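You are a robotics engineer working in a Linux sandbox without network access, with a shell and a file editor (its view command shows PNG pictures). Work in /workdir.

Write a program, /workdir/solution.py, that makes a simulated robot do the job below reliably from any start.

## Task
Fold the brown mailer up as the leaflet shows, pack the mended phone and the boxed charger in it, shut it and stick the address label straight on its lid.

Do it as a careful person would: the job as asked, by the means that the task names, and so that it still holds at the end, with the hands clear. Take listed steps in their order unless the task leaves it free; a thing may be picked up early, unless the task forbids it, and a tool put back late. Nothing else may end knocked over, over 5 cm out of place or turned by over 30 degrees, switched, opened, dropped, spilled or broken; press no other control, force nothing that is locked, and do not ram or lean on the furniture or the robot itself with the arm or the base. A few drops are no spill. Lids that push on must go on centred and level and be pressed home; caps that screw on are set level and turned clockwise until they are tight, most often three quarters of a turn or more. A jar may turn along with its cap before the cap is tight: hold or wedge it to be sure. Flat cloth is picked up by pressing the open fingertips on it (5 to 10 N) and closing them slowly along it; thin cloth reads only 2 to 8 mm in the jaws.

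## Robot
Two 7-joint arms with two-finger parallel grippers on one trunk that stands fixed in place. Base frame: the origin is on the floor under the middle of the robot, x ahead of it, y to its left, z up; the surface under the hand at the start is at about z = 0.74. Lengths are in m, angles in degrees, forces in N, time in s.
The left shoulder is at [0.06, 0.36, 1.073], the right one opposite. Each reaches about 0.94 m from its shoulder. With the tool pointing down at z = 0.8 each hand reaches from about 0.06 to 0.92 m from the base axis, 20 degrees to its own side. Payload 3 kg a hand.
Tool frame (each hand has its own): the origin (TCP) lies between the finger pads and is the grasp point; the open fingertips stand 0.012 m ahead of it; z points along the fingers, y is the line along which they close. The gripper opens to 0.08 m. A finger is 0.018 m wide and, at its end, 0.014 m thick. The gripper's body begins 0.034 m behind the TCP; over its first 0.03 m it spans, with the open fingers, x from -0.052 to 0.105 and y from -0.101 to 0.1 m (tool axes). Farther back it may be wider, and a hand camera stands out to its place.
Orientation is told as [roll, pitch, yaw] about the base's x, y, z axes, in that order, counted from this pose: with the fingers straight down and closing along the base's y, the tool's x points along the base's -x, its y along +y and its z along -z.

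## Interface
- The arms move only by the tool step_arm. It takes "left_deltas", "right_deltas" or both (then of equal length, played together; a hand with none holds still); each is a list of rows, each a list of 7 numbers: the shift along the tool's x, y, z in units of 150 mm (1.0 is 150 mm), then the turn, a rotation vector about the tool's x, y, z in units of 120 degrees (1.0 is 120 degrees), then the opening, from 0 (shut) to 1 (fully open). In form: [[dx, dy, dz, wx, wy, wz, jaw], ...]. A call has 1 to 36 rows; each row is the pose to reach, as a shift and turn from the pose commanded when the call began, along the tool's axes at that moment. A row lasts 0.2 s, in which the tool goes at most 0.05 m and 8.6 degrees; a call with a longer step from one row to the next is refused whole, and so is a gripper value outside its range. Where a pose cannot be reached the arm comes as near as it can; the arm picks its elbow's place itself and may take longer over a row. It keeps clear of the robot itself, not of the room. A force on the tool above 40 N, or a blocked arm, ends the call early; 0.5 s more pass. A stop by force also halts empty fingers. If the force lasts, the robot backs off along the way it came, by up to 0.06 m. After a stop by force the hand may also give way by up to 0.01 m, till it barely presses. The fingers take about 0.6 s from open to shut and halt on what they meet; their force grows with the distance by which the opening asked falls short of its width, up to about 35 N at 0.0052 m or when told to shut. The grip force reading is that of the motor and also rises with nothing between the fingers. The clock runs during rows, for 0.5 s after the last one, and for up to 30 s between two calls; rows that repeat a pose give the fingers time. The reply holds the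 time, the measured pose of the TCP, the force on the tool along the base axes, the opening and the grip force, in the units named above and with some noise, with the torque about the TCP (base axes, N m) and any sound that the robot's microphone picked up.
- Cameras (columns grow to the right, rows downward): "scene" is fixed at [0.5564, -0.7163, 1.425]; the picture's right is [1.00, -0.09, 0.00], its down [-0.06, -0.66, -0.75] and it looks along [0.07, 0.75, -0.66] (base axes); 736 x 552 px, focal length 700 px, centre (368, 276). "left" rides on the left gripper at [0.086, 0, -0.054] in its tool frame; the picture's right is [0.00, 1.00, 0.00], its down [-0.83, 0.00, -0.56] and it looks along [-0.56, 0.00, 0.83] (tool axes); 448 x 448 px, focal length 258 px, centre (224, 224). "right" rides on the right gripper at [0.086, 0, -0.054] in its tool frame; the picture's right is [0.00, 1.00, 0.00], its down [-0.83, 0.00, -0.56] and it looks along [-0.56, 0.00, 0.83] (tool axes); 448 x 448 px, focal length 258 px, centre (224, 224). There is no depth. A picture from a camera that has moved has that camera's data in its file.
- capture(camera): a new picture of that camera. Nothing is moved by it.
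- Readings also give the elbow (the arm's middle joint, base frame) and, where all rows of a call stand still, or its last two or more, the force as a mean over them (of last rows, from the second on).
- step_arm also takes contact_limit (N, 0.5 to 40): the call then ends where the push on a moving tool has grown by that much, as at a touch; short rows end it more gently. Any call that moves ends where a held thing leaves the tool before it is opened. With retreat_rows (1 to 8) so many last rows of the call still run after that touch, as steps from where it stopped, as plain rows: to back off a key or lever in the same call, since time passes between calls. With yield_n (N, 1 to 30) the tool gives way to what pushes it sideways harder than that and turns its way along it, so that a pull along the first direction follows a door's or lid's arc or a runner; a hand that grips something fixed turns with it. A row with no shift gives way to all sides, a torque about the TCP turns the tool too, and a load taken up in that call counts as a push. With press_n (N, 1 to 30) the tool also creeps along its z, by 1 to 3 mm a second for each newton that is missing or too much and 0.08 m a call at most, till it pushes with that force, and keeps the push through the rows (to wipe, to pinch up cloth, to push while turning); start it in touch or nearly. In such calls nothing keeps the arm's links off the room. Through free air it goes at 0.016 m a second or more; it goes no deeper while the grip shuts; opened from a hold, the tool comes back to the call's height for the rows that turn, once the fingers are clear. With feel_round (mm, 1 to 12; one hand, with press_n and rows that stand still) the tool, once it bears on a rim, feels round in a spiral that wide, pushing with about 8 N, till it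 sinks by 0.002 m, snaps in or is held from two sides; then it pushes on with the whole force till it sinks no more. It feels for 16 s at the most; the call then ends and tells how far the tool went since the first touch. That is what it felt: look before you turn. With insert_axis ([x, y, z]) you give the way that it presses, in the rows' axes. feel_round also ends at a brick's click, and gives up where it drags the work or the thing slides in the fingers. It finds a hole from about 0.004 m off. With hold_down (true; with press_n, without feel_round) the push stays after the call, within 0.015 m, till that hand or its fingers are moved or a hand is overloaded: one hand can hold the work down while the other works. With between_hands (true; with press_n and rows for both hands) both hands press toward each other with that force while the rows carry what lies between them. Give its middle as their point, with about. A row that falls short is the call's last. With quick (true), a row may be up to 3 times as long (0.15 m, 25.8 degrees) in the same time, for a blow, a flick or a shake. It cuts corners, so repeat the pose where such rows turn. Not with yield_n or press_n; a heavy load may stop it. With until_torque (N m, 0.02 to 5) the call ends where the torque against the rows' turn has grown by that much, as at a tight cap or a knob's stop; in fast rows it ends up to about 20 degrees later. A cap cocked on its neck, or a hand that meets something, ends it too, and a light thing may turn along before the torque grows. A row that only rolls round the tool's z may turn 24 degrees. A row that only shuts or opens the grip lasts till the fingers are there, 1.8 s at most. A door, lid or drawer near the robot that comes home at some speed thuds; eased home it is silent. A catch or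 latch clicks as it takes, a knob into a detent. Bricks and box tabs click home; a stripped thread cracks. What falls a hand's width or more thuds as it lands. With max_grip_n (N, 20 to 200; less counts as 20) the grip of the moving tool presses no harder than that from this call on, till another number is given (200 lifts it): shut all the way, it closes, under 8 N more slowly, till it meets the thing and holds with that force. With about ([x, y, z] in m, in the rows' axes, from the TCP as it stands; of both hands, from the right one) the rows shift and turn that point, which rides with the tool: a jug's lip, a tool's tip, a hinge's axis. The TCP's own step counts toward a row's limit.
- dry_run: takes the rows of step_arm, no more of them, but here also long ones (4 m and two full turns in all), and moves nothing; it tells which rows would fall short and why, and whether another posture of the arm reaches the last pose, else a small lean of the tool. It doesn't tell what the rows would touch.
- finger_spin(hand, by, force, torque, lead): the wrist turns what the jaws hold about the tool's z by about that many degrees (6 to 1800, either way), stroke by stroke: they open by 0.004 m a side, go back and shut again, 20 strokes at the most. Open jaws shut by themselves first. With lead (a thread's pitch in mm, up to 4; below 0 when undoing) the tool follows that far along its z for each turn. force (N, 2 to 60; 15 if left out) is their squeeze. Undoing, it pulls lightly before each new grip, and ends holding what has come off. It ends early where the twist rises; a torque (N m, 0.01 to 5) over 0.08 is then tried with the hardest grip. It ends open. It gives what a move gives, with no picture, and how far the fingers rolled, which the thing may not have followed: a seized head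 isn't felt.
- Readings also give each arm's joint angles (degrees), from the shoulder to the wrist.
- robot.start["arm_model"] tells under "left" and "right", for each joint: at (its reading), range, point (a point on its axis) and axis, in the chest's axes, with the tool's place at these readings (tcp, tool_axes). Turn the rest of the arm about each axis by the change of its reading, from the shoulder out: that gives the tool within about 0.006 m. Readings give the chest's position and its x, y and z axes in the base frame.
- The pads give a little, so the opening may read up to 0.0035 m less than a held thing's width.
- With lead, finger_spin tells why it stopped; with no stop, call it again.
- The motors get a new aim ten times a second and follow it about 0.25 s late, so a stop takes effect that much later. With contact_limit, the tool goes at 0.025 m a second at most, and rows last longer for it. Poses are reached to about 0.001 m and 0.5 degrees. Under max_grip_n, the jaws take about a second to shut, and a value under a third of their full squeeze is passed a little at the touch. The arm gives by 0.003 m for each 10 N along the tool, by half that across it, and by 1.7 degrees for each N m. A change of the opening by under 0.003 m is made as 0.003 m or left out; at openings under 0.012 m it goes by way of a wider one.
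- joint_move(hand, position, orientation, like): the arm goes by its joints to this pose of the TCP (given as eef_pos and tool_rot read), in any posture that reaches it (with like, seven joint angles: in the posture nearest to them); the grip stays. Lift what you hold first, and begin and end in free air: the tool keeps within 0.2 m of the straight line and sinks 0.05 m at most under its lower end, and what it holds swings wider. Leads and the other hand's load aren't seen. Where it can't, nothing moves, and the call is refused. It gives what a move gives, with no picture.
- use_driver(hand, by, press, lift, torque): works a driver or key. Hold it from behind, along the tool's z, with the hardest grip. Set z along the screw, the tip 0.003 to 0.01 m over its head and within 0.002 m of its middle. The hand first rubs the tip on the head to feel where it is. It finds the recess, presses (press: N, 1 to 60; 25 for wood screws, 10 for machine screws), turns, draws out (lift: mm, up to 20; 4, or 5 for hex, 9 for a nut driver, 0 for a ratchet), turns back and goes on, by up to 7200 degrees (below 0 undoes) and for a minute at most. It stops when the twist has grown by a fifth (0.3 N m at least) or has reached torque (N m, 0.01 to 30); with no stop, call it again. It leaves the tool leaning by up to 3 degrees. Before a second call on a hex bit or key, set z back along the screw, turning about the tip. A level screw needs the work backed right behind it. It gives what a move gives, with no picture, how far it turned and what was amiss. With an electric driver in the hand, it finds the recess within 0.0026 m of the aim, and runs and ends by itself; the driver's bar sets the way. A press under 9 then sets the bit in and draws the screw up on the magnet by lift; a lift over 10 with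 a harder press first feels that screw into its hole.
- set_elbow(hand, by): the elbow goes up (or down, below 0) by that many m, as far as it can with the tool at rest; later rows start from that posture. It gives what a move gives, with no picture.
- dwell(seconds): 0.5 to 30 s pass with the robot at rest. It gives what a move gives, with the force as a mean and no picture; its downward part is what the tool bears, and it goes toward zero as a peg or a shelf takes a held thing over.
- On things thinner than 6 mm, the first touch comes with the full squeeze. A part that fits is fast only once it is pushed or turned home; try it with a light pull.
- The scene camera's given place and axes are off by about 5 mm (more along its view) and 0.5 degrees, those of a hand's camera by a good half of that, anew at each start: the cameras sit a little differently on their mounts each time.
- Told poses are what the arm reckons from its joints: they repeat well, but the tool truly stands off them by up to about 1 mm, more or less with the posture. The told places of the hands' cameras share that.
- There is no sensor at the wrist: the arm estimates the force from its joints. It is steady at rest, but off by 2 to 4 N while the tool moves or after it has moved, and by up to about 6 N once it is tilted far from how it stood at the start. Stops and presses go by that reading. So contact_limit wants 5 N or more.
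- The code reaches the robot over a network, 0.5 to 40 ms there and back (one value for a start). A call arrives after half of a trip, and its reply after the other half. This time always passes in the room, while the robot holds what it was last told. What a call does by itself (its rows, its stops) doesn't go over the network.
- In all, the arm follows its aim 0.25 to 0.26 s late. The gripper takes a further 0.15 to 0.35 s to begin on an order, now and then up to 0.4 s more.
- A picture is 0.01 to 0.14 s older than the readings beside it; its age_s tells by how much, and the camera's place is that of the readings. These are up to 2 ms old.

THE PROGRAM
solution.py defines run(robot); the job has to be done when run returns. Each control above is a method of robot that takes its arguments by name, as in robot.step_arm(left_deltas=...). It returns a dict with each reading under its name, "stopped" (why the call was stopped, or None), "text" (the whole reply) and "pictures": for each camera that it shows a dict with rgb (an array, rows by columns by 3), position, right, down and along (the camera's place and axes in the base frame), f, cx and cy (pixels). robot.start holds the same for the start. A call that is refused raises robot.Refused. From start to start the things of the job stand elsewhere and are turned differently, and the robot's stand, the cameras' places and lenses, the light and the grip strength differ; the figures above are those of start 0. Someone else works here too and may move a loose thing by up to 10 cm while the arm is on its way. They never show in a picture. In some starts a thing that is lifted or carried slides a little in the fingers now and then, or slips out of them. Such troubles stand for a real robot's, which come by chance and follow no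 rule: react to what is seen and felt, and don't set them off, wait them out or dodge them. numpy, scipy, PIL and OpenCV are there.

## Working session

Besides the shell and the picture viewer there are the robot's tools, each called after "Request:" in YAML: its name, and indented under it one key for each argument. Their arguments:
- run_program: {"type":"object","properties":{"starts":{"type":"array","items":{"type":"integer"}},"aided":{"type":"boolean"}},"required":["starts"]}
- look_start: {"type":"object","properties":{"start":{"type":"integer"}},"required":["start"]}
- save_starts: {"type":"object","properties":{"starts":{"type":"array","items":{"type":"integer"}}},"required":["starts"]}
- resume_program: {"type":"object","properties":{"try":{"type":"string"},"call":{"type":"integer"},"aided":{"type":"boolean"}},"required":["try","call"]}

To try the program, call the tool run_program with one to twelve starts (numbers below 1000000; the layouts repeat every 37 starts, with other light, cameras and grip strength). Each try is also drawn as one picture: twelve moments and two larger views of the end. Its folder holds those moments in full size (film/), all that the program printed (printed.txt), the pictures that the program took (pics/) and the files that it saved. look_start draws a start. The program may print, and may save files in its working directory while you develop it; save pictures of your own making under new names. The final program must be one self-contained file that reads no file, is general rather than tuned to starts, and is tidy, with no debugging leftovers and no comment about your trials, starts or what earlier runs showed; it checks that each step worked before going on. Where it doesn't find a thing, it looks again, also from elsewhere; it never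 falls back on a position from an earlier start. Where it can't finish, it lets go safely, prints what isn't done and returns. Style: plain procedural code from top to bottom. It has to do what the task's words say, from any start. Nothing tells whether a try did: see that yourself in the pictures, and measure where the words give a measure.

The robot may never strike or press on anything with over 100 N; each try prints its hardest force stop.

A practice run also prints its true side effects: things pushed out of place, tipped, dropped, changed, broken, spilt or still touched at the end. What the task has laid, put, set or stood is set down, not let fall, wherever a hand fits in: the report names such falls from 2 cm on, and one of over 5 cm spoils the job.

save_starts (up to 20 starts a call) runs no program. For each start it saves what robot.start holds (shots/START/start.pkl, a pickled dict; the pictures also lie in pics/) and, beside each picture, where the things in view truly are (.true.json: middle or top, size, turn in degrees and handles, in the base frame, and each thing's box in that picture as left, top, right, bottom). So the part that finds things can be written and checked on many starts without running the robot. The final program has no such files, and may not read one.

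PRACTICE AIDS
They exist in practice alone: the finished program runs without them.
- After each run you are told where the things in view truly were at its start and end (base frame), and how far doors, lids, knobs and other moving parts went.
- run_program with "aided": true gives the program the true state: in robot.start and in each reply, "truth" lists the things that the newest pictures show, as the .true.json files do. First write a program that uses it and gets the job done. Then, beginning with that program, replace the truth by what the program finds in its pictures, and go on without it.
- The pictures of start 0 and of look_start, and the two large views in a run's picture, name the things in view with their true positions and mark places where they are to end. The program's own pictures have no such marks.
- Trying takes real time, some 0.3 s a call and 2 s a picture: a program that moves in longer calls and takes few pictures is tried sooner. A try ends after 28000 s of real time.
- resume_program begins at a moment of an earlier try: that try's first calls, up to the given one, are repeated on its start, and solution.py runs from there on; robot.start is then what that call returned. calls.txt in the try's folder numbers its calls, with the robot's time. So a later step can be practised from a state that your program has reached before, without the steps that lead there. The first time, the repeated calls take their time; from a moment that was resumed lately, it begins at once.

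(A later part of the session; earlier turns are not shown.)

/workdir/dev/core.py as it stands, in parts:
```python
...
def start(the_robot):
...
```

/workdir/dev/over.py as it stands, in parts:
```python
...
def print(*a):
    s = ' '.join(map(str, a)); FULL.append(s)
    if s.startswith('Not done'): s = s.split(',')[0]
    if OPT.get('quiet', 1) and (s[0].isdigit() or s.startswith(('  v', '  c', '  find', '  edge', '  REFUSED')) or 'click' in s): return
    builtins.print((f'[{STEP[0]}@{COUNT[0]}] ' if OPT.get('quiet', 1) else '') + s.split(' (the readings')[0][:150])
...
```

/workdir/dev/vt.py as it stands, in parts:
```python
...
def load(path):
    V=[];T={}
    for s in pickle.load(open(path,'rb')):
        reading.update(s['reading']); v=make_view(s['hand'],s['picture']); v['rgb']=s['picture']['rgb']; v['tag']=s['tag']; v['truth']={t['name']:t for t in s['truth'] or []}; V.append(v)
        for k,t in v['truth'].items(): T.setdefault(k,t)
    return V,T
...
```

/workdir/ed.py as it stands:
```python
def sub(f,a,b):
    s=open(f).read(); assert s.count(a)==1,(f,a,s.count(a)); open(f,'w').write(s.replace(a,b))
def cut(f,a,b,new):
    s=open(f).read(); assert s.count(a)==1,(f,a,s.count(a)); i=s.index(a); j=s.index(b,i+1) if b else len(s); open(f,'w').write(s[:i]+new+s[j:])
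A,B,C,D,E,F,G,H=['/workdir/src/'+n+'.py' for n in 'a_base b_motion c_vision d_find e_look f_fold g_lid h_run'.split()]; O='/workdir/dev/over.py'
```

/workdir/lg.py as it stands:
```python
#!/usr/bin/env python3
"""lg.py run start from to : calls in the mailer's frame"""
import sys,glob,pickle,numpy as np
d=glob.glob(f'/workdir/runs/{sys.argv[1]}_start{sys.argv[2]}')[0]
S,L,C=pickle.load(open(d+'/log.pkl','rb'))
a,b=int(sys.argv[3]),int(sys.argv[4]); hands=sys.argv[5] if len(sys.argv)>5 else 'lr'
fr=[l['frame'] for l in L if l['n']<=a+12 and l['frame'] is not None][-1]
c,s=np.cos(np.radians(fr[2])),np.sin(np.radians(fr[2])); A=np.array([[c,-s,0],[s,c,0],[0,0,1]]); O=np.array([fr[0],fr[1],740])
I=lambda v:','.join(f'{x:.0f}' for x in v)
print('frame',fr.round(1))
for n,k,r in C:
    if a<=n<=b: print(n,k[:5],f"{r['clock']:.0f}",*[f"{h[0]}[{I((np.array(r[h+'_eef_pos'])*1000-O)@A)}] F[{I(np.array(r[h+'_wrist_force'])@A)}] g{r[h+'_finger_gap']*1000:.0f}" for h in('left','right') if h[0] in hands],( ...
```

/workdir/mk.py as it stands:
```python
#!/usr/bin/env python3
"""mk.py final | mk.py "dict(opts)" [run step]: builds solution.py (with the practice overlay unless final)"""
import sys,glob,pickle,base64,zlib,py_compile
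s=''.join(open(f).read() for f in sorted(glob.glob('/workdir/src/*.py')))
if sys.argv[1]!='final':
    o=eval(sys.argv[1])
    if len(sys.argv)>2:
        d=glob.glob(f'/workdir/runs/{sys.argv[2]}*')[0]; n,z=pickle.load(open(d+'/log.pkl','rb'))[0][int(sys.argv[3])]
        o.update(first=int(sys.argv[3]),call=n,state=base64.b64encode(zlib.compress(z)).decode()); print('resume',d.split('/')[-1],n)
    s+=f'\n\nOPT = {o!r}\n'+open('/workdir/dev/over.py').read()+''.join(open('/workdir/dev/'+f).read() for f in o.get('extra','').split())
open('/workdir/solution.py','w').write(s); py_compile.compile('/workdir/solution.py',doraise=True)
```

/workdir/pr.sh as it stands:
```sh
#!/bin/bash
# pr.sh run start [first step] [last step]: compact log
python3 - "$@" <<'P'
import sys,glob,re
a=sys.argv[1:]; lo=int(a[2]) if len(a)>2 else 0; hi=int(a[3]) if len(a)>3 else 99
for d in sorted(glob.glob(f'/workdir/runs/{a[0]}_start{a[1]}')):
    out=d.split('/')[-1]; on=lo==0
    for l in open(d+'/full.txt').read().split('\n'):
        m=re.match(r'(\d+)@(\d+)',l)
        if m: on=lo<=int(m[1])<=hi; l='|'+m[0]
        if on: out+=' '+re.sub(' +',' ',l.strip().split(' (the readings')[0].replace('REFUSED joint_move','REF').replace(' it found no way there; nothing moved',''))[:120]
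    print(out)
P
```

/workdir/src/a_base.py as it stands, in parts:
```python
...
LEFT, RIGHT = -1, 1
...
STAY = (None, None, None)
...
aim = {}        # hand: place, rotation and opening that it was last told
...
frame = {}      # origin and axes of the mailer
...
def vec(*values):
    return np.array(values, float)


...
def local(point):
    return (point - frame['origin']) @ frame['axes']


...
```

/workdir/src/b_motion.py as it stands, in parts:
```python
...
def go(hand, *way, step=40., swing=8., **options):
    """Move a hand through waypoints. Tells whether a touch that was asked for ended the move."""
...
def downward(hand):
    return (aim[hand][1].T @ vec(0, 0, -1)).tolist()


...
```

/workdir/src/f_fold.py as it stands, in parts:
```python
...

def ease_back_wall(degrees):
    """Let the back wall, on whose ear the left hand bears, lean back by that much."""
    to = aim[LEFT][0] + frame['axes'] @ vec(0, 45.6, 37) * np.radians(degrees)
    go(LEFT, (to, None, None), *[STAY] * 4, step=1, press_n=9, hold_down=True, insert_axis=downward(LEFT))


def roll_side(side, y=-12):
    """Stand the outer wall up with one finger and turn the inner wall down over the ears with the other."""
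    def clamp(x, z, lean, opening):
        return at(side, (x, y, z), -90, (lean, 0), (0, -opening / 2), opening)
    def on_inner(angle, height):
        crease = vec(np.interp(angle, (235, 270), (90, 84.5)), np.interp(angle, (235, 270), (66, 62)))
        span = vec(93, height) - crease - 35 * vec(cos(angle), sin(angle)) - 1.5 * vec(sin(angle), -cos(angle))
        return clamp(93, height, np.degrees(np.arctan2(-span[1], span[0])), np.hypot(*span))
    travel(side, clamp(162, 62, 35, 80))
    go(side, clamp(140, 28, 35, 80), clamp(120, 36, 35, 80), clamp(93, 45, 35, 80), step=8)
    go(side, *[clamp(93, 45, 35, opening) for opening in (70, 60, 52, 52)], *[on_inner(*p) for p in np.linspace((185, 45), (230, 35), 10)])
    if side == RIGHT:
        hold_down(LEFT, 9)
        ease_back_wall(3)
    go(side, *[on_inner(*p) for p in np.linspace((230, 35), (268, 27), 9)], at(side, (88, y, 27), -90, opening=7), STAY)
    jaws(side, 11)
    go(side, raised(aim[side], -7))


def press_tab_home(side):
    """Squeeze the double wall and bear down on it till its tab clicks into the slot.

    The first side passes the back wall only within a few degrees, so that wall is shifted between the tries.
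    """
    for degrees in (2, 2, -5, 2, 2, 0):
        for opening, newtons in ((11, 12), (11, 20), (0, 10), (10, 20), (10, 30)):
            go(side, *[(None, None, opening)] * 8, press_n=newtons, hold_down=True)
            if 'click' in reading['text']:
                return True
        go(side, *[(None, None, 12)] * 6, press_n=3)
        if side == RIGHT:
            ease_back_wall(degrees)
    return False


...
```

Request:
resume_program:
  try: "061_start28"
  call: 348
  aided: true

```text
start 28: the program ran to its end; ended at 695 s after 131 calls; force stops 2, the hardest at 40 N; side effects: none; picture: runs/062_start28/film.png
truly, at the start (base frame, m): brown mailer middle [0.487, -0.043, 0.741], turned 145.0 degrees; mended phone middle [0.451, 0.185, 0.748], turned 45.0 degrees; brown mailer inside top [0.484, -0.046, 0.743], turned 145.0 degrees; boxed charger middle [0.723, 0.081, 0.749], turned -137.0 degrees; address label middle [0.436, -0.397, 0.815], turned -102.0 degrees; label feeder middle [0.48, -0.406, 0.777], turned -102.0 degrees; brown mailer left lid wing middle [0.476, -0.231, 0.741], turned to 0.0 degrees (shut 90.0, open 0.0); brown mailer right front ear middle [0.443, 0.085, 0.741], turned to -0.0 degrees (shut 90.0, open 0.0); brown mailer front wall middle [0.533, 0.023, 0.741], turned to 0.0 degrees (shut 90.0, open 0.0); earpiece middle [0.535, 0.32, 0.754], turned -90.0 degrees; brown mailer left back ear middle [0.531, -0.171, 0.741], turned to 0.0 degrees (shut 90.0, open 0.0); display module middle [0.46, 0.32, 0.754], turned 90.0 degrees; brown mailer right outer wall middle [0.389, 0.027, 0.741], turned to -0.0 degrees (shut 90.0, open 0.0); keypad middle [0.615, 0.32, 0.756], turned -90.0 degrees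; brown mailer tuck flap middle [0.351, -0.234, 0.741], turned to -0.0 degrees (shut 90.0, open 0.0); brown mailer right wall top middle [0.362, 0.045, 0.741], turned to -0.0 degrees (shut 90.0, open 0.0)
truly, at the end (base frame, m): brown mailer middle [0.538, 0.018, 0.741], turned -88.0 degrees; mended phone middle [0.75, 0.25, 0.748], turned 11.0 degrees; brown mailer inside top [0.542, 0.018, 0.743], turned -88.0 degrees; boxed charger middle [0.397, 0.24, 0.749], turned 170.0 degrees; address label middle [0.436, -0.397, 0.815], turned -102.0 degrees; brown mailer tuck flap middle [0.591, 0.02, 0.925], turned to 0.0 degrees (shut 90.0, open 0.0); brown mailer left lid wing middle [0.586, 0.12, 0.85], turned to 0.5 degrees (shut 90.0, open 0.0); brown mailer right lid wing middle [0.595, -0.081, 0.85], turned to -1.4 degrees (shut 90.0, open 0.0); brown mailer right wall top middle [0.541, -0.07, 0.8], turned to 88.0 degrees (shut 90.0, open 0.0); brown mailer lid middle [0.59, 0.02, 0.849], turned to -1.2 degrees (shut 90.0, open 0.0); brown mailer right outer wall middle [0.541, -0.073, 0.771], turned to 89.5 degrees (shut 90.0, open 0.0); brown mailer right inner wall middle [0.541, -0.066, 0.772], turned to 91.3 degrees (shut 90.0, open 0.0); brown mailer right front ear middle [0.512, -0.071, 0.77], turned to 89.5 degrees (shut 90.0, open 0.0); brown mailer left front ear middle [0.505, 0.102, 0.77], turned to 93.9 degrees (shut 90.0, open 0.0); brown mailer left back ear middle [0.563, 0.107, 0.769], turned to 88.1 degrees (shut 90.0, open 0.0); brown mailer left wall top middle [0.532, 0.17, 0.742], turned to 0.5 degrees (shut 90.0, open 0.0)
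truly, parts that move: brown mailer left lid wing turns from 90 (shut) to 0 (open) degrees: 0 at the start, 0 to 0.6 on the way, 0.5 at the end; brown mailer right front ear turns from 90 (shut) to 0 (open) degrees: -0 at the start, -78.8 to 172 on the way, 89.5 at the end; brown mailer front wall turns from 90 (shut) to 0 (open) degrees: 0 at the start, 0 to 163.5 on the way, 88.7 at the end; brown mailer left back ear turns from 90 (shut) to 0 (open) degrees: 0 at the start, 0 to 172 on the way, 88.1 at the end; brown mailer right outer wall turns from 90 (shut) to 0 (open) degrees: -0 at the start, -0.3 to 90.6 on the way, 89.5 at the end; brown mailer tuck flap turns from 90 (shut) to 0 (open) degrees: -0 at the start, -0 to -0 on the way, 0 at the end; brown mailer right wall top turns from 90 (shut) to 0 (open) degrees: -0 at the start, -0 to 89.6 on the way, 88 at the end; brown mailer lid turns from 90 (shut) to 0 (open) degrees: -0 at the start, -1.2 to 0.1 on the way, -1.2 at the end
9]g80 R[-5,1,6]g14
[12@391]     roll_si:1104 fwa=87.6 bwa=91.6 rowa=90.5 rwto=44.3 riwa=126.7 d=1,-1,-1 t0 L[-0,-3,9]g80 R[0,1,0]g13
[12@395]     roll_si:1105 fwa=87.6 bwa=91.6 rowa=90.5 rwto=47.4 riwa=125.8 d=1,0,0 t0 L[-0,-3,9]g80 R[-2,1,12]g12
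[12@396]   STOP@396 l tcp[-132,14,59] F[-0,-2,10] q[-45,52,63,134,-114,46,105]
[12@396]   STOP@396 r tcp[88,-12,32] F[-2,1,-1] q[-29,59,60,119,-73,52,73]
[12@402]     press_t:1115 fwa=87.7 bwa=91.5 rowa=90.5 rwto=56.3 riwa=123.0 d=1,0,0 t0 L[-0,-2,10]g80 R[-2,1,-1]g9
[12@406]     press_t:1115 fwa=87.7 bwa=91.5 rowa=90.5 rwto=58.7 riwa=120.8 d=1,0,0 t0 L[0,-2,9]g80 R[3,-4,19]g9
[12@410]     press_t:1115 fwa=87.7 bwa=91.5 rowa=90.5 rwto=58.9 riwa=120.6 d=1,0,0 t0 L[-0,-2,9]g80 R[1,-1,9]g9
[12@414]     press_t:1115 fwa=87.7 bwa=91.5 rowa=90.0 rwto=68.0 riwa=110.1 d=1,0,0 t0 L[-0,-1,9]g80 R[3,-5,18]g11
[12@418]     press_t:1115 fwa=87.7 bwa=91.5 rowa=89.9 rwto=69.6 riwa=108.4 d=1,0,0 t0 L[0,-1,8]g80 R[6,-7,29]g11
[12@422]     press_t:1118 fwa=87.7 bwa=91.5 rowa=90.2 rwto=65.9 riwa=110.8 d=1,0,0 t0 L[-0,-2,10]g80 R[0,1,3]g13
[12@426]     ease_ba:1086 fwa=87.7 bwa=91.5 rowa=90.4 rwto=64.3 riwa=112.2 d=1,0,0 t0 L[1,-4,9]g80 R[0,1,3]g13
[12@430]     press_t:1115 fwa=87.7 bwa=91.5 rowa=90.4 rwto=65.3 riwa=112.0 d=-0,0,0 t0 L[1,-3,9]g80 R[1,-2,12]g12
[12@434]     press_t:1115 fwa=87.7 bwa=91.5 rowa=90.1 rwto=68.4 riwa=109.0 d=-0,0,0 t0 L[1,-3,8]g80 R[2,-3,20]g12
[12@438]     press_t:1115 fwa=87.7 bwa=91.5 rowa=90.0 rwto=68.7 riwa=111.3 d=-0,0,0 t0 L[1,-3,8]g80 R[2,-1,10]g9
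[12@442]     press_t:1115 fwa=87.7 bwa=91.5 rowa=89.9 rwto=69.9 riwa=109.2 d=-0,0,0 t0 L[1,-3,9]g80 R[3,-0,20]g10
[12@446]     press_t:1115 fwa=87.7 bwa=91.5 rowa=89.8 rwto=71.0 riwa=108.0 d=-0,0,0 t0 L[1,-3,8]g80 R[7,-3,30]g10
[12@450]     press_t:1118 fwa=87.7 bwa=91.5 rowa=90.1 rwto=66.9 riwa=109.8 d=-0,0,0 t0 L[1,-3,9]g80 R[1,2,2]g13
[12@454]     ease_ba:1086 fwa=87.7 bwa=90.3 rowa=90.4 rwto=65.6 riwa=110.9 d=-0,0,0 t0 L[1,-6,8]g80 R[0,2,2]g13
[12@458]     press_t:1115 fwa=87.7 bwa=90.3 rowa=90.2 rwto=69.9 riwa=107.8 d=-0,0,0 t0 L[1,-6,8]g80 R[-1,0,13]g12
[12@462]     press_t:1115 fwa=87.7 bwa=90.6 rowa=90.4 rwto=69.6 riwa=108.1 d=-0,0,0 t0 L[1,-6,9]g80 R[1,-2,20]g11
[12@466]     press_t:1115 fwa=87.7 bwa=91.0 rowa=90.2 rwto=69.8 riwa=110.2 d=1,1,-1 t0 L[1,-6,9]g80 R[3,0,12]g9
[12@470]     press_t:1115 fwa=88.7 bwa=91.1 rowa=90.3 rwto=89.5 riwa=91.0 d=1,1,-1 t0 L[2,-6,9]g80 R[0,-0,20]g11
[13@479] Not done: fold the left inner wall
[13@479] real 723 s
```

```bash
cd /workdir && head -12 runs/062_start28/full.txt | cut -c1-170; ./lg.py 062 28 360 392 l;  ./lg.py 062 28 420 456 l
```

```text
12@348 lock the right side
  c bwa=93
    roll_si:1098 rowa=84.0 rwto=4.6 riwa=86.3 d=1,0,0 t1 L[0,2,19]g80 R[8,-0,-2]g80
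    roll_si:1099 fwa=87.4 bwa=91.8 rowa=90.4 rwto=15.8 riwa=127.6 d=-0,-1,0 t0 L[0,3,19]g80 R[0,1,-0]g27
    ease_ba:1086 fwa=87.5 bwa=91.6 rowa=87.9 rwto=14.6 riwa=127.0 d=-0,-1,0 t0 L[1,-3,9]g80 R[1,1,-1]g27
    roll_si:1103 fwa=87.5 bwa=91.6 rowa=90.6 rwto=37.8 riwa=130.6 d=1,0,0 t0 L[-1,-3,9]g80 R[-5,1,6]g14
    roll_si:1104 fwa=87.6 bwa=91.6 rowa=90.5 rwto=44.3 riwa=126.7 d=1,-1,-1 t0 L[-0,-3,9]g80 R[0,1,0]g13
    roll_si:1105 fwa=87.6 bwa=91.6 rowa=90.5 rwto=47.4 riwa=125.8 d=1,0,0 t0 L[-0,-3,9]g80 R[-2,1,12]g12
  STOP@396 l tcp[-132,14,59] F[-0,-2,10] q[-45,52,63,134,-114,46,105]
  STOP@396 r tcp[88,-12,32] F[-2,1,-1] q[-29,59,60,119,-73,52,73]
    press_t:1115 fwa=87.7 bwa=91.5 rowa=90.5 rwto=56.3 riwa=123.0 d=1,0,0 t0 L[-0,-2,10]g80 R[-2,1,-1]g9
    press_t:1115 fwa=87.7 bwa=91.5 rowa=90.5 rwto=58.7 riwa=120.8 d=1,0,0 t0 L[0,-2,9]g80 R[3,-4,19]g9
frame [535.8  17.6 272.8]
360 joint 605 l[-120,-1,16] F[1,-4,22] g72 
361 step_ 606 l[-120,-1,16] F[1,-4,23] g72 
362 step_ 608 l[-121,-1,152] F[2,2,-2] g72 
363 joint 611 l[-134,59,160] F[1,-1,-2] g72 
364 step_ 613 l[-133,59,89] F[3,-0,0] g80 
365 step_ 618 l[-133,59,74] F[4,-2,-1] g80 stopped in row 18 (left hand):
366 step_ 621 l[-132,14,60] F[-0,5,18] g80 
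367 step_ 623 l[-133,14,60] F[1,5,16] g80 
369 joint 625 l[-133,14,59] F[1,4,18] g80 
370 step_ 627 l[-133,14,59] F[1,4,18] g80 
371 step_ 630 l[-133,14,59] F[0,2,19] g80 
375 step_ 634 l[-133,14,59] F[0,3,19] g80 
379 step_ 635 l[-133,13,60] F[-1,1,9] g80 
380 step_ 638 l[-133,13,59] F[1,-3,9] g80 
384 step_ 640 l[-133,14,59] F[-1,-3,9] g80 
388 step_ 642 l[-133,14,59] F[-0,-3,9] g80 
392 step_ 643 l[-133,14,59] F[-0,-3,9] g80 
frame [535.8  17.6 272.8]
423 step_ 658 l[-133,14,59] F[1,-4,9] g80 
427 step_ 660 l[-133,14,59] F[1,-3,9] g80 
431 step_ 663 l[-133,14,59] F[1,-3,8] g80 
435 step_ 665 l[-132,14,59] F[1,-3,8] g80 
439 step_ 667 l[-133,14,59] F[1,-3,9] g80 
443 step_ 670 l[-133,14,60] F[1,-3,8] g80 
447 step_ 671 l[-133,14,59] F[1,-3,9] g80 
451 step_ 673 l[-133,16,60] F[1,-6,8] g80 
455 step_ 676 l[-133,16,60] F[1,-6,8] g80 
```

```bash
cd /workdir && python3 - <<'E'
from ed import *
cut(F,"def ease_back_wall","def roll_side",'''def ease_back_wall(by):
    """Let the back wall lean back, by drawing the hand that bears on its ear back that far."""
    goal = local(aim[LEFT][0])[1] + by
    for _ in range(4):
        short = goal - local(aim[LEFT][0])[1]
        if abs(short) > .7:
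            go(LEFT, (aim[LEFT][0] + frame['axes'] @ vec(0, short, .8 * short), None, None), *[STAY] * 4,
               step=1, press_n=9, hold_down=True, insert_axis=downward(LEFT))


''')
sub(F,"ease_back_wall(3)","ease_back_wall(3.4)")
sub(F,"for degrees in (2, 2, -5, 2, 2, 0):","for by in (1.5, -3, 1.5, 0):")
sub(F,"ease_back_wall(degrees)","ease_back_wall(by)")
E
./mk.py "dict(strict=3,trace='press_tab_home ease_back_wall',show='bwa fwa rwto lwto',cams=('scene','left','right'))" 061_start28 12
```

```text
resume 061_start28 348
```

Request:
resume_program:
  try: "061_start28"
  call: 348
  aided: true

```text
start 28: the program ran to its end; ended at 1235 s after 427 calls; force stops 1, the hardest at 40 N; side effects: parcel label is still touched; picture: runs/063_start28/film.png
truly, at the start (base frame, m): brown mailer middle [0.487, -0.043, 0.741], turned 145.0 degrees; mended phone middle [0.451, 0.185, 0.748], turned 45.0 degrees; brown mailer inside top [0.484, -0.046, 0.743], turned 145.0 degrees; boxed charger middle [0.723, 0.081, 0.749], turned -137.0 degrees; address label middle [0.436, -0.397, 0.815], turned -102.0 degrees; label feeder middle [0.48, -0.406, 0.777], turned -102.0 degrees; brown mailer left lid wing middle [0.476, -0.231, 0.741], turned to 0.0 degrees (shut 90.0, open 0.0); brown mailer right front ear middle [0.443, 0.085, 0.741], turned to -0.0 degrees (shut 90.0, open 0.0); brown mailer front wall middle [0.533, 0.023, 0.741], turned to 0.0 degrees (shut 90.0, open 0.0); earpiece middle [0.535, 0.32, 0.754], turned -90.0 degrees; brown mailer left back ear middle [0.531, -0.171, 0.741], turned to 0.0 degrees (shut 90.0, open 0.0); display module middle [0.46, 0.32, 0.754], turned 90.0 degrees; brown mailer right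 outer wall middle [0.389, 0.027, 0.741], turned to -0.0 degrees (shut 90.0, open 0.0); keypad middle [0.615, 0.32, 0.756], turned -90.0 degrees; brown mailer tuck flap middle [0.351, -0.234, 0.741], turned to -0.0 degrees (shut 90.0, open 0.0); brown mailer right wall top middle [0.362, 0.045, 0.741], turned to -0.0 degrees (shut 90.0, open 0.0)
truly, at the end (base frame, m): address label middle [0.536, -0.055, 0.883], turned -104.0 degrees; brown mailer lid middle [0.531, -0.03, 0.799], turned to 89.9 degrees (shut 90.0, open 0.0); brown mailer right wall top middle [0.509, -0.115, 0.8], turned to 85.5 degrees (shut 90.0, open 0.0); brown mailer tuck flap middle [0.483, -0.018, 0.772], turned to 89.7 degrees (shut 90.0, open 0.0); brown mailer front wall middle [0.48, -0.017, 0.77], turned to 89.2 degrees (shut 90.0, open 0.0); brown mailer right inner wall middle [0.51, -0.111, 0.772], turned to 93.7 degrees (shut 90.0, open 0.0); brown mailer right outer wall middle [0.508, -0.118, 0.771], turned to 89.5 degrees (shut 90.0, open 0.0); brown mailer back wall middle [0.58, -0.042, 0.771], turned to 91.2 degrees (shut 90.0, open 0.0); brown mailer left wall top middle [0.552, 0.055, 0.8], turned to 83.6 degrees (shut 90.0, open 0.0); brown mailer left lid wing middle [0.55, 0.045, 0.778], turned to 96.7 degrees (shut 90.0, open 0.0); brown mailer left inner wall middle [0.551, 0.052, 0.772], turned to 95.6 degrees (shut 90.0, open 0.0); brown mailer left outer wall middle [0.553, 0.058, 0.771], turned to 89.5 degrees (shut 90.0, open 0.0); earpiece middle [0.535, 0.32, 0.754], turned -90.0 degrees; display module middle [0.46, 0.32, 0.754], turned 90.0 degrees; keypad middle [0.615, 0.32, 0.756], turned -90.0 degrees; label feeder middle [0.482, -0.406, 0.777], turned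 -102.0 degrees
truly, parts that move: brown mailer left lid wing turns from 90 (shut) to 0 (open) degrees: 0 at the start, 0 to 172 on the way, 96.7 at the end; brown mailer right front ear turns from 90 (shut) to 0 (open) degrees: -0 at the start, -0 to 93.2 on the way, 89.4 at the end; brown mailer front wall turns from 90 (shut) to 0 (open) degrees: 0 at the start, 0 to 89.6 on the way, 89.2 at the end; brown mailer left back ear turns from 90 (shut) to 0 (open) degrees: 0 at the start, 0 to 91.6 on the way, 89.4 at the end; brown mailer right outer wall turns from 90 (shut) to 0 (open) degrees: -0 at the start, -0 to 90.5 on the way, 89.5 at the end; brown mailer tuck flap turns from 90 (shut) to 0 (open) degrees: -0 at the start, -4.3 to 126.6 on the way, 89.7 at the end; brown mailer right wall top turns from 90 (shut) to 0 (open) degrees: -0 at the start, -0 to 89.6 on the way, 85.5 at the end; brown mailer right inner wall turns from 90 (shut) to 0 (open) degrees: 92.5 at the start, 82.7 to 130.6 on the way, 93.7 at the end
STOP@393 l tcp[-132,18,63] F[2,-1,0] q[-45,52,64,134,-114,47,104]
[12@393]   STOP@393 r tcp[89,-11,30] F[-1,2,-0] q[-29,59,60,119,-73,51,73]
[12@399]     press_t:1119 fwa=87.9 bwa=86.5 lwto=0.5 rwto=66.8 d=2,1,0 t0 L[2,-1,0]g80 R[-1,2,-0]g9
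[12@399] Could not lock the right side: stopped in row 1 (left hand): the force on the tool passed its limit at 40 N
[12@440]     ease_ba:1089 fwa=87.6 bwa=89.1 lwto=0.5 rwto=35.8 d=-0,-1,-0 t0 L[2,-5,8]g80 R[1,1,-0]g26
[12@447]     press_t:1119 fwa=87.7 bwa=89.8 lwto=0.5 rwto=69.2 d=-0,0,-0 t0 L[0,-3,8]g80 R[-3,1,11]g11
[12@451]     press_t:1119 fwa=87.7 bwa=90.4 lwto=0.5 rwto=70.1 d=-0,0,-0 t0 L[1,-4,9]g80 R[-0,-3,20]g11
[12@455]     press_t:1119 fwa=87.7 bwa=90.2 lwto=0.5 rwto=70.5 d=-0,1,-0 t0 L[1,-3,8]g80 R[-3,1,11]g9
[12@459]     press_t:1119 fwa=88.6 bwa=90.5 lwto=0.5 rwto=89.5 d=-0,1,-0 t0 L[2,-5,10]g80 R[-1,-2,20]g10
[15@529]   STOP@529 l tcp[-87,-12,42] F[1,-1,-1] q[-38,63,66,123,-77,56,78]
[15@529]   STOP@529 r tcp[133,-26,74] F[2,2,22] q[-30,36,51,134,-92,28,94]
[15@533]   STOP@533 l tcp[-86,-12,40] F[2,-1,-0] q[-38,63,66,123,-77,56,79]
[15@533]   STOP@533 r tcp[133,-26,73] F[1,2,22] q[-30,36,51,134,-92,28,94]
[15@539]   STOP@539 l tcp[-88,-12,30] F[2,-0,-2] q[-37,63,64,123,-78,55,79]
[15@539]   STOP@539 r tcp[133,-26,74] F[0,3,21] q[-30,36,51,134,-92,28,94]
[15@545]     press_t:1119 fwa=89.1 bwa=89.3 lwto=57.3 rwto=87.4 d=-0,0,-0 t0 L[2,-0,-2]g9 R[0,3,21]g80
[15@549]     press_t:1119 fwa=89.1 bwa=89.3 lwto=59.1 rwto=87.4 d=-0,0,-0 t0 L[-3,-4,21]g9 R[0,3,21]g80
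[15@553]     press_t:1119 fwa=89.1 bwa=89.3 lwto=59.2 rwto=87.4 d=-0,0,-0 t0 L[-1,-2,11]g9 R[0,3,21]g80
[15@557]     press_t:1119 fwa=89.1 bwa=89.3 lwto=70.4 rwto=87.4 d=-0,0,-0 t0 L[-0,-4,20]g11 R[0,3,21]g80
[15@561]     press_t:1119 fwa=89.1 bwa=89.3 lwto=70.4 rwto=87.4 d=-0,0,-0 t0 L[-3,-5,31]g11 R[0,3,22]g80
[15@565]     press_t:1122 fwa=89.1 bwa=89.3 lwto=70.2 rwto=87.4 d=-0,0,-0 t0 L[2,-1,3]g11 R[1,2,23]g80
[15@569]     press_t:1119 fwa=89.2 bwa=89.3 lwto=79.6 rwto=87.4 d=-0,0,-0 t0 L[1,-4,12]g12 R[1,2,23]g80
[20@685] Could not pack the phone: the phone does not go into the box
[23@772]   @772 right hand out of reach, approached as far as the arm can: row 3 (row 3: joint 5 at its end (1 is at the shoulder); short by 0.013 m and 0.0 de
[23@772] Could not stick the label on: a pose is out of reach
[23@773]    T li=90 rwto=86 rwi=96 tu=90 fwa=89 riwa=94 rowa=90 bwa=91 lwto=84 lwi=97 lowa=90
[23@775] Not done: stick the label on
[23@775] real 845 s
```

```bash
cd /workdir && head -14 runs/063_start28/full.txt | cut -c1-170; ./lg.py 063 28 370 394; ./pr.sh 063 28 16 24; ./lg.py 063 28 664 690 l; ./lg.py 063 28 760 773 r
```

```text
12@348 lock the right side
  c bwa=93
    ease_ba:1089 fwa=87.8 bwa=90.8 lwto=0.5 rwto=15.7 d=1,0,0 t0 L[1,-4,8]g80 R[1,1,0]g26
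    ease_ba:1089 fwa=87.8 bwa=88.1 lwto=0.5 rwto=15.7 d=1,0,0 t0 L[2,-5,10]g80 R[0,1,0]g26
    press_t:1119 fwa=88.0 bwa=88.4 lwto=0.5 rwto=55.0 d=2,1,0 t0 L[2,-4,8]g80 R[0,-2,11]g11
    press_t:1119 fwa=88.0 bwa=88.9 lwto=0.5 rwto=64.7 d=2,1,0 t0 L[2,-5,8]g80 R[2,-1,19]g12
  STOP@393 l tcp[-132,18,63] F[2,-1,0] q[-45,52,64,134,-114,47,104]
  STOP@393 r tcp[89,-11,30] F[-1,2,-0] q[-29,59,60,119,-73,51,73]
    press_t:1119 fwa=87.9 bwa=86.5 lwto=0.5 rwto=66.8 d=2,1,0 t0 L[2,-1,0]g80 R[-1,2,-0]g9
Could not lock the right side: stopped in row 1 (left hand): the force on the tool passed its limit at 40 N (the readings are from after the stop); the commanded pose is 
  v lbea=85 rfea=89 rbea=85 rwto=30(0) riwa=83(115)
  c bwa=50
  c bwa=93
    ease_ba:1089 fwa=87.6 bwa=89.1 lwto=0.5 rwto=35.8 d=-0,-1,-0 t0 L[2,-5,8]g80 R[1,1,-0]g26
frame [535.9  17.7 272.8]
370 step_ 625 l[-133,14,59] F[1,3,18] g80 r[136,-11,95] F[-1,1,-2] g80 
371 step_ 628 l[-133,14,59] F[2,3,18] g80 r[70,-11,78] F[8,-1,-1] g80 
372 step_ 632 l[-133,14,59] F[3,0,18] g80 r[82,-12,50] F[-2,3,2] g26 
373 step_ 633 l[-133,14,60] F[1,-1,11] g80 r[82,-12,50] F[-1,1,1] g26 
374 step_ 636 l[-133,14,61] F[1,-4,8] g80 r[82,-12,50] F[1,1,0] g26 
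378 step_ 638 l[-133,17,62] F[2,-5,10] g80 r[82,-12,50] F[0,1,0] g26 
382 step_ 641 l[-133,18,62] F[1,-4,9] g80 r[86,-12,42] F[-6,2,3] g14 
383 step_ 642 l[-133,18,62] F[1,-4,9] g80 r[87,-12,42] F[-0,1,-0] g12 
384 step_ 643 l[-133,18,62] F[1,-4,9] g80 r[87,-11,38] F[2,1,10] g12 
385 step_ 645 l[-133,18,62] F[2,-4,8] g80 r[88,-11,30] F[0,-2,11] g11 
389 step_ 648 l[-133,17,62] F[2,-5,8] g80 r[88,-11,30] F[2,-1,19] g12 
393 step_ 648 l[-132,18,63] F[2,-1,0] g80 r[89,-11,30] F[-1,2,-0] g9 stopped in row 1 (left hand): 
063_start28 |16@578 c liwa=100(90) v lwto=79(90) liwa=100(90) lwi=97 |17@603 c lwto=79(90) liwa=100(90) v ERR[ 0.2 -1.3 -0.8] lwto=79(90) liwa=100(90) rwi=97 |18@628 c ERR[ 0.1 2.1 -0.7] lwto=80(90) liwa=100(90) v li=-61 tu=70 lwto=80(90) liwa=99(90) |19@648 find ch 0.65 c ERR[-0.1 1.6 -0.6] lwto=80(90) liwa=99(90) find ch 0.81 ERR[ 4. -0.5 -0.7] v lwto=80(90) liwa=99(90) |20@672 find ph 0.45 ERR[-0.1 -2.5 0.7] c ERR[ 0.3 1.4 -0.7] lwto=80(90) liwa=99(90) Could not pack the phone: the phone does not go into the box v lfea=89 lwto=80(90) liwa=99(90) lwi=92 find ph 0.43 c ERR[-0.6 2.3 -2.2] lwto=80(90) liwa=99(90) find ph 0.49 v lwto=79(90) liwa=100(90) lwi=97 |21@720 c ERR[ 0.6 1.4 -0.3] lbea=90 lwto=82(90) liwa=98(90) v li=-0 tu=66 |22@740 c ERR[ 0.3 1.6 -0.8] v ERR[-1.6 0.6 0.9] li=90 tu=90 |23@759 find la 0.98 REF right REF right REF right @772 right hand out of reach, approached as far as the arm can: row 3 (row 3: joint 5 at its end (1 is at the shoulder); Could not stick the label on: a pose is out of reach T li=90 rwto=86 rwi=96 tu=90 fwa=89 riwa=94 rowa=90 bwa=91 lwto=84 lwi=97 lowa=90 Not done: stick the label on, press the label down real 845 s
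frame [538.7  12.5 273.3]
664 step_ 1055 l[-3,1,200] F[2,-2,-2] g66 
665 joint 1056 l[-2,0,202] F[2,-1,-1] g66 
666 step_ 1057 l[-1,-0,202] F[1,-1,0] g80 
668 step_ 1058 l[-1,1,240] F[1,-0,-1] g80 
669 joint 1061 l[-143,-5,292] F[3,-1,-0] g80 
670 joint 1062 l[-142,-5,292] F[2,1,-1] g80 
673 joint 1065 l[-142,-5,291] F[3,-2,0] g80 
674 joint 1067 l[-224,223,200] F[1,-2,-3] g80 
675 step_ 1069 l[-224,222,91] F[2,-2,0] g80 
677 step_ 1071 l[-222,225,42] F[1,-2,-1] g64 
678 step_ 1072 l[-222,225,21] F[2,-2,0] g64 
679 step_ 1074 l[-222,225,20] F[2,-2,1] g50 
680 step_ 1075 l[-222,225,50] F[2,-1,-2] g50 
681 step_ 1078 l[-215,-8,50] F[2,-0,-2] g50 
683 step_ 1081 l[-1,0,94] F[2,-2,-2] g50 
684 step_ 1084 l[-1,0,70] F[3,-2,-3] g50 stopped in row 9 (left hand): 
685 step_ 1087 l[-215,-9,50] F[2,-0,-3] g50 
686 step_ 1090 l[-215,-9,50] F[2,1,-2] g50 
687 step_ 1091 l[-215,-8,33] F[2,-1,-2] g50 stopped in row 6 (left hand): 
688 step_ 1093 l[-215,-8,33] F[3,-1,-1] g64 
689 step_ 1096 l[-216,-9,78] F[2,-1,-4] g64 
690 step_ 1097 l[-216,-10,201] F[2,-2,-3] g64 
frame [528.4 -29.4 256.9]
760 joint 1218 r[332,-8,213] F[-1,1,0] g80 
765 joint 1221 r[387,-72,155] F[-1,1,-2] g80 
766 step_ 1223 r[388,-73,83] F[-2,1,-1] g26 
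767 step_ 1224 r[387,-43,84] F[-2,1,-2] g26 
768 step_ 1226 r[386,-44,90] F[-1,2,13] g1 
769 step_ 1229 r[387,-27,136] F[-1,2,-3] g0 
770 step_ 1230 r[387,-27,190] F[-2,1,-3] g0 
771 joint 1234 r[29,-21,190] F[0,1,-2] g0 
772 step_ 1235 r[29,-20,170] F[-2,2,-2] g0 
```

View /workdir/runs/063_start28/film.png

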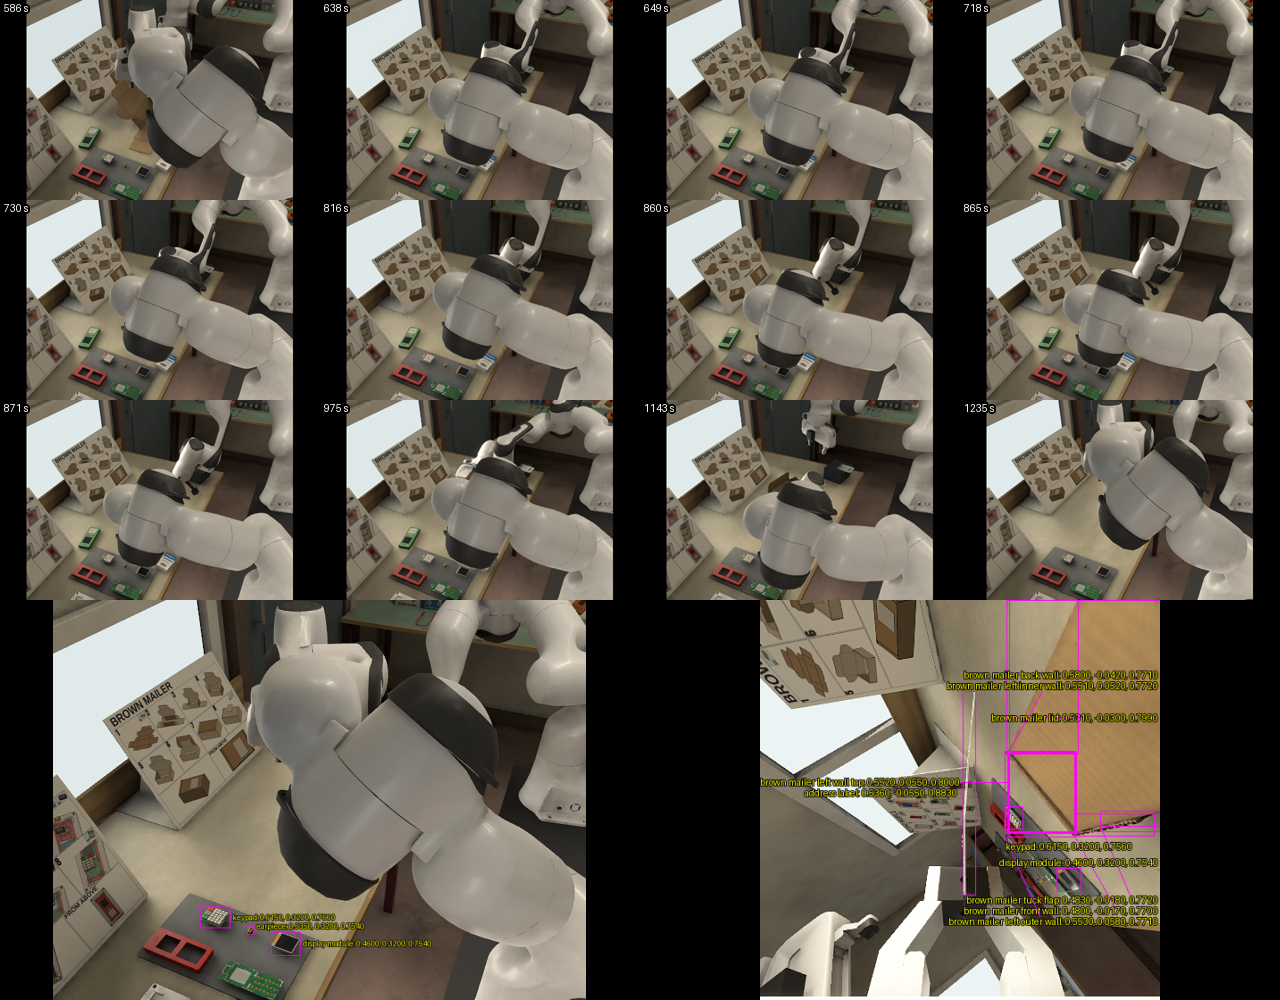

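```bash
cd /workdir && python3 - <<'E'
import pickle
S,L,C=pickle.load(open('/workdir/runs/063_start28/log.pkl','rb'))
for n,k,r in C:
    if n in (389,393,684,772): print(n,'\n'.join(l for l in r['text'].split('\n') if not l.startswith(('chest','left_elbow','right_elbow')))); print()
for l in L:
    if l['step']==20 and l['truth']:
        T={t['name']:t for t in l['truth']}; print(l['n'],l['cam'],[(k[-12:],t['centre'],t.get('yaw'),t.get('tilt')) for k,t in T.items() if k in('brown mailer','mended phone','boxed charger')])
E
```

```text
389 clock: 647.5
left_eef_pos: [0.5467, 0.1512, 0.8018]
left_tool_rot: [-0.8, -28.3, 3.1]
left_wrist_force: [-5.1, -2.5, 8.3]
left_mean force: [-4.61, -2.27, 8.08]
left_still pressing with: 9
left_ft_torque: [-0.1, -0.47, -0.06]
left_finger_gap: 0.0799
left_finger_force: 0.0
left_joint angles: [-44.8, 52.5, 63.6, 133.9, -113.6, 47.0, 104.0]
right_eef_pos: [0.5293, -0.0705, 0.7696]
right_tool_rot: [-0.2, -0.5, 2.9]
right_wrist_force: [-1.2, -2.4, 19.1]
right_mean force: [-1.2, -2.42, 18.87]
right_still pressing with: 20
right_ft_torque: [-0.15, 0.17, 0.28]
right_finger_gap: 0.0119
right_finger_force: 2.9
right_joint angles: [-29.1, 59.6, 59.9, 119.0, -73.4, 51.4, 72.9]
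right joints allow a turn about the tool's z of: [130.0, -280.0]
stops so far: 2, the hardest at 40 N

393 clock: 648.5
left_eef_pos: [0.5478, 0.1506, 0.8029]
left_tool_rot: [-1.3, -28.4, 3.4]
left_wrist_force: [-1.1, -1.8, 0.2]
left_ft_torque: [0.17, -0.34, 0.06]
left_finger_gap: 0.0799
left_finger_force: 1.1
left_joint angles: [-45.0, 52.5, 63.8, 134.0, -113.8, 46.6, 104.2]
right_eef_pos: [0.5295, -0.0718, 0.7696]
right_tool_rot: [-0.3, -0.4, 2.9]
right_wrist_force: [1.5, 1.0, -0.2]
right_ft_torque: [-0.03, 0.44, 0.1]
right_finger_gap: 0.0089
right_finger_force: 31.2
right_joint angles: [-29.2, 59.4, 59.8, 119.2, -73.2, 51.4, 72.9]
right joints allow a turn about the tool's z of: [130.0, -280.0]
stops so far: 3, the hardest at 40 N
stopped in row 1 (left hand): the force on the tool passed its limit at 40 N (the readings are from after the stop); the commanded pose is now the measured one

684 clock: 1083.6
left_eef_pos: [0.5388, 0.0132, 0.8105]
left_tool_rot: [0.1, 0.3, -87.5]
left_wrist_force: [-1.5, -2.9, -2.7]
left_ft_torque: [0.35, -0.22, -0.01]
left_finger_gap: 0.0495
left_finger_force: 30.4
left_joint angles: [-10.3, 44.3, 47.1, 114.4, -48.7, 43.4, -20.6]
right_eef_pos: [0.59, -0.3097, 1.1221]
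right_tool_rot: [0.0, 9.8, 89.9]
right_wrist_force: [1.4, 1.0, 1.1]
right_ft_torque: [-0.16, 0.26, 0.09]
right_finger_gap: 0.0799
right_finger_force: 0.1
right_joint angles: [-73.7, 47.5, 105.3, 111.2, -52.8, 92.9, -47.9]
left joints allow a turn about the tool's z of: [200.0, -210.0]
stops so far: 3, the hardest at 40 N
stopped in row 9 (left hand): the force on the tool changed by as much as was asked; the commanded pose now lies on the row's line, as far along as the tool got

772 clock: 1234.8
left_eef_pos: [0.5207, 0.1052, 1.0314]
left_tool_rot: [-0.3, -3.8, -57.9]
left_wrist_force: [-0.6, -1.6, -1.2]
left_ft_torque: [0.18, -0.1, -0.09]
left_finger_gap: 0.0795
left_finger_force: 0.1
left_joint angles: [-58.9, 46.4, 98.3, 125.1, -48.9, 68.1, 4.9]
right_eef_pos: [0.502, -0.0532, 0.91]
right_tool_rot: [-61.8, -21.8, 111.5]
right_wrist_force: [2.3, 1.3, -1.9]
right_ft_torque: [0.13, -0.03, 0.15]
right_finger_gap: 0.0003
right_finger_force: 30.2
right_joint angles: [-58.0, 73.6, 77.3, 146.1, -163.9, 49.3, 29.9]
right hand out of reach, approached as far as the arm can: row 3 (row 3: joint 5 at its end (1 is at the shoulder); short by 0.013 m and 0.0 degrees)
right joints allow a turn about the tool's z of: [100.0, -250.0]
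stops so far: 3, the hardest at 40 N

676 left [('brown mailer', [0.539, 0.013, 0.741], -87.0, 0), ('mended phone', [0.75, 0.25, 0.748], 11.0, 0), ('oxed charger', [0.538, 0.014, 0.752], -87.0, 0)]
682 right [('brown mailer', [0.539, 0.013, 0.741], -87.0, 0), ('mended phone', [0.518, 0.229, 0.778], 3.0, 0), ('oxed charger', [0.538, 0.014, 0.752], -87.0, 0)]
695 left [('brown mailer', [0.535, -0.019, 0.741], -99.0, 0), ('mended phone', [0.518, 0.23, 0.75], 3.0, 2), ('oxed charger', [0.534, -0.018, 0.752], -99.0, 0)]
696 right [('brown mailer', [0.535, -0.019, 0.741], -99.0, 0), ('mended phone', [0.518, 0.23, 0.75], 3.0, 2), ('oxed charger', [0.534, -0.018, 0.752], -99.0, 0)]
700 left [('brown mailer', [0.535, -0.019, 0.741], -99.0, 0), ('mended phone', [0.518, 0.23, 0.75], 3.0, 2), ('oxed charger', [0.534, -0.018, 0.752], -99.0, 0)]
706 right [('brown mailer', [0.535, -0.019, 0.741], -99.0, 0), ('mended phone', [0.562, 0.195, 0.78], -9.0, 2), ('oxed charger', [0.534, -0.018, 0.752], -99.0, 0)]
715 left [('brown mailer', [0.534, -0.026, 0.741], -103.0, 0), ('mended phone', [0.535, -0.017, 0.77], -10.0, 0), ('oxed charger', [0.533, -0.025, 0.752], -103.0, 0)]
719 left [('brown mailer', [0.534, -0.026, 0.741], -103.0, 0), ('mended phone', [0.535, -0.017, 0.77], -10.0, 0), ('oxed charger', [0.533, -0.025, 0.752], -103.0, 0)]
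720 right [('brown mailer', [0.534, -0.026, 0.741], -103.0, 0), ('mended phone', [0.535, -0.017, 0.77], -10.0, 0), ('oxed charger', [0.533, -0.025, 0.752], -103.0, 0)]
```

```bash
cd /workdir && ls dev; grep -ln "arm_model" dev/*.py; python3 - <<'E'
import pickle,numpy as np
S=pickle.load(open('/workdir/shots/0/start.pkl','rb'))
print(S['arm_model']['right'])
E
grep -n "REFUSED" runs/063_start28/full.txt | cut -c1-250; sed -n '/^76[0-9]/p' runs/063_start28/calls.txt
```

```text
arm.py
core.py
dbg.py
e1.py
e2.py
e3.py
e4.py
e5.py
e6.py
fold.py
kin.py
label.py
lib0.py
lid.py
maps.py
near.py
over.py
play.py
rep.py
sim.py
states
survey.py
t0.py
t_find.py
t_hand.py
t_map.py
t_meas.py
t_park.py
tools.py
vt.py
x.py
x2.py
dev/arm.py
dev/over.py
dev/survey.py
{'at': [10.44, 12.87, 4.81, 112.57, -1.33, 54.58, 15.88], 'range': [[-164.0, 164.0], [-99.0, 99.0], [-164.0, 164.0], [6.0, 174.0], [-164.0, 164.0], [-33.0, 179.0], [-209.0, 119.0]], 'point': [[0.06, -0.36, 0.0], [0.06, -0.36, 0.0], [0.1292, -0.3472, 0.3081], [0.2068, -0.3259, 0.2898], [0.5543, -0.229, 0.1346], [0.5543, -0.229, 0.1346], [0.639, -0.2049, 0.0276]], 'axis': [[0.0, 0.0, 1.0], [-0.1813, 0.9834, 0.0], [0.219, 0.0404, 0.9749], [-0.261, 0.9652, 0.0187], [0.7841, 0.2232, -0.5791], [-0.2739, 0.9618, -0.0002], [0.0005, 0.0, -1.0]], 'slides': [False, False, False, False, False, False, False], 'tcp': [0.6391, -0.2049, -0.0724], 'tool_axes': [[-1.0, -0.0003, -0.0005], [-0.0003, 1.0, 0.0], [0.0005, 0.0, -1.0]]}
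75:  REFUSED joint_move right it found no way there; nothing moved
76:  REFUSED joint_move right it found no way there; nothing moved
77:  REFUSED joint_move right it found no way there; nothing moved
760 1217.9 s joint_move
761 1217.9 s capture
762 1220.9 s joint_move
763 1222.8 s step_arm
764 1224.3 s step_arm
765 1225.6 s step_arm
766 1229.0 s step_arm
767 1230.3 s step_arm
768 1233.6 s joint_move
769 1234.8 s step_arm
```

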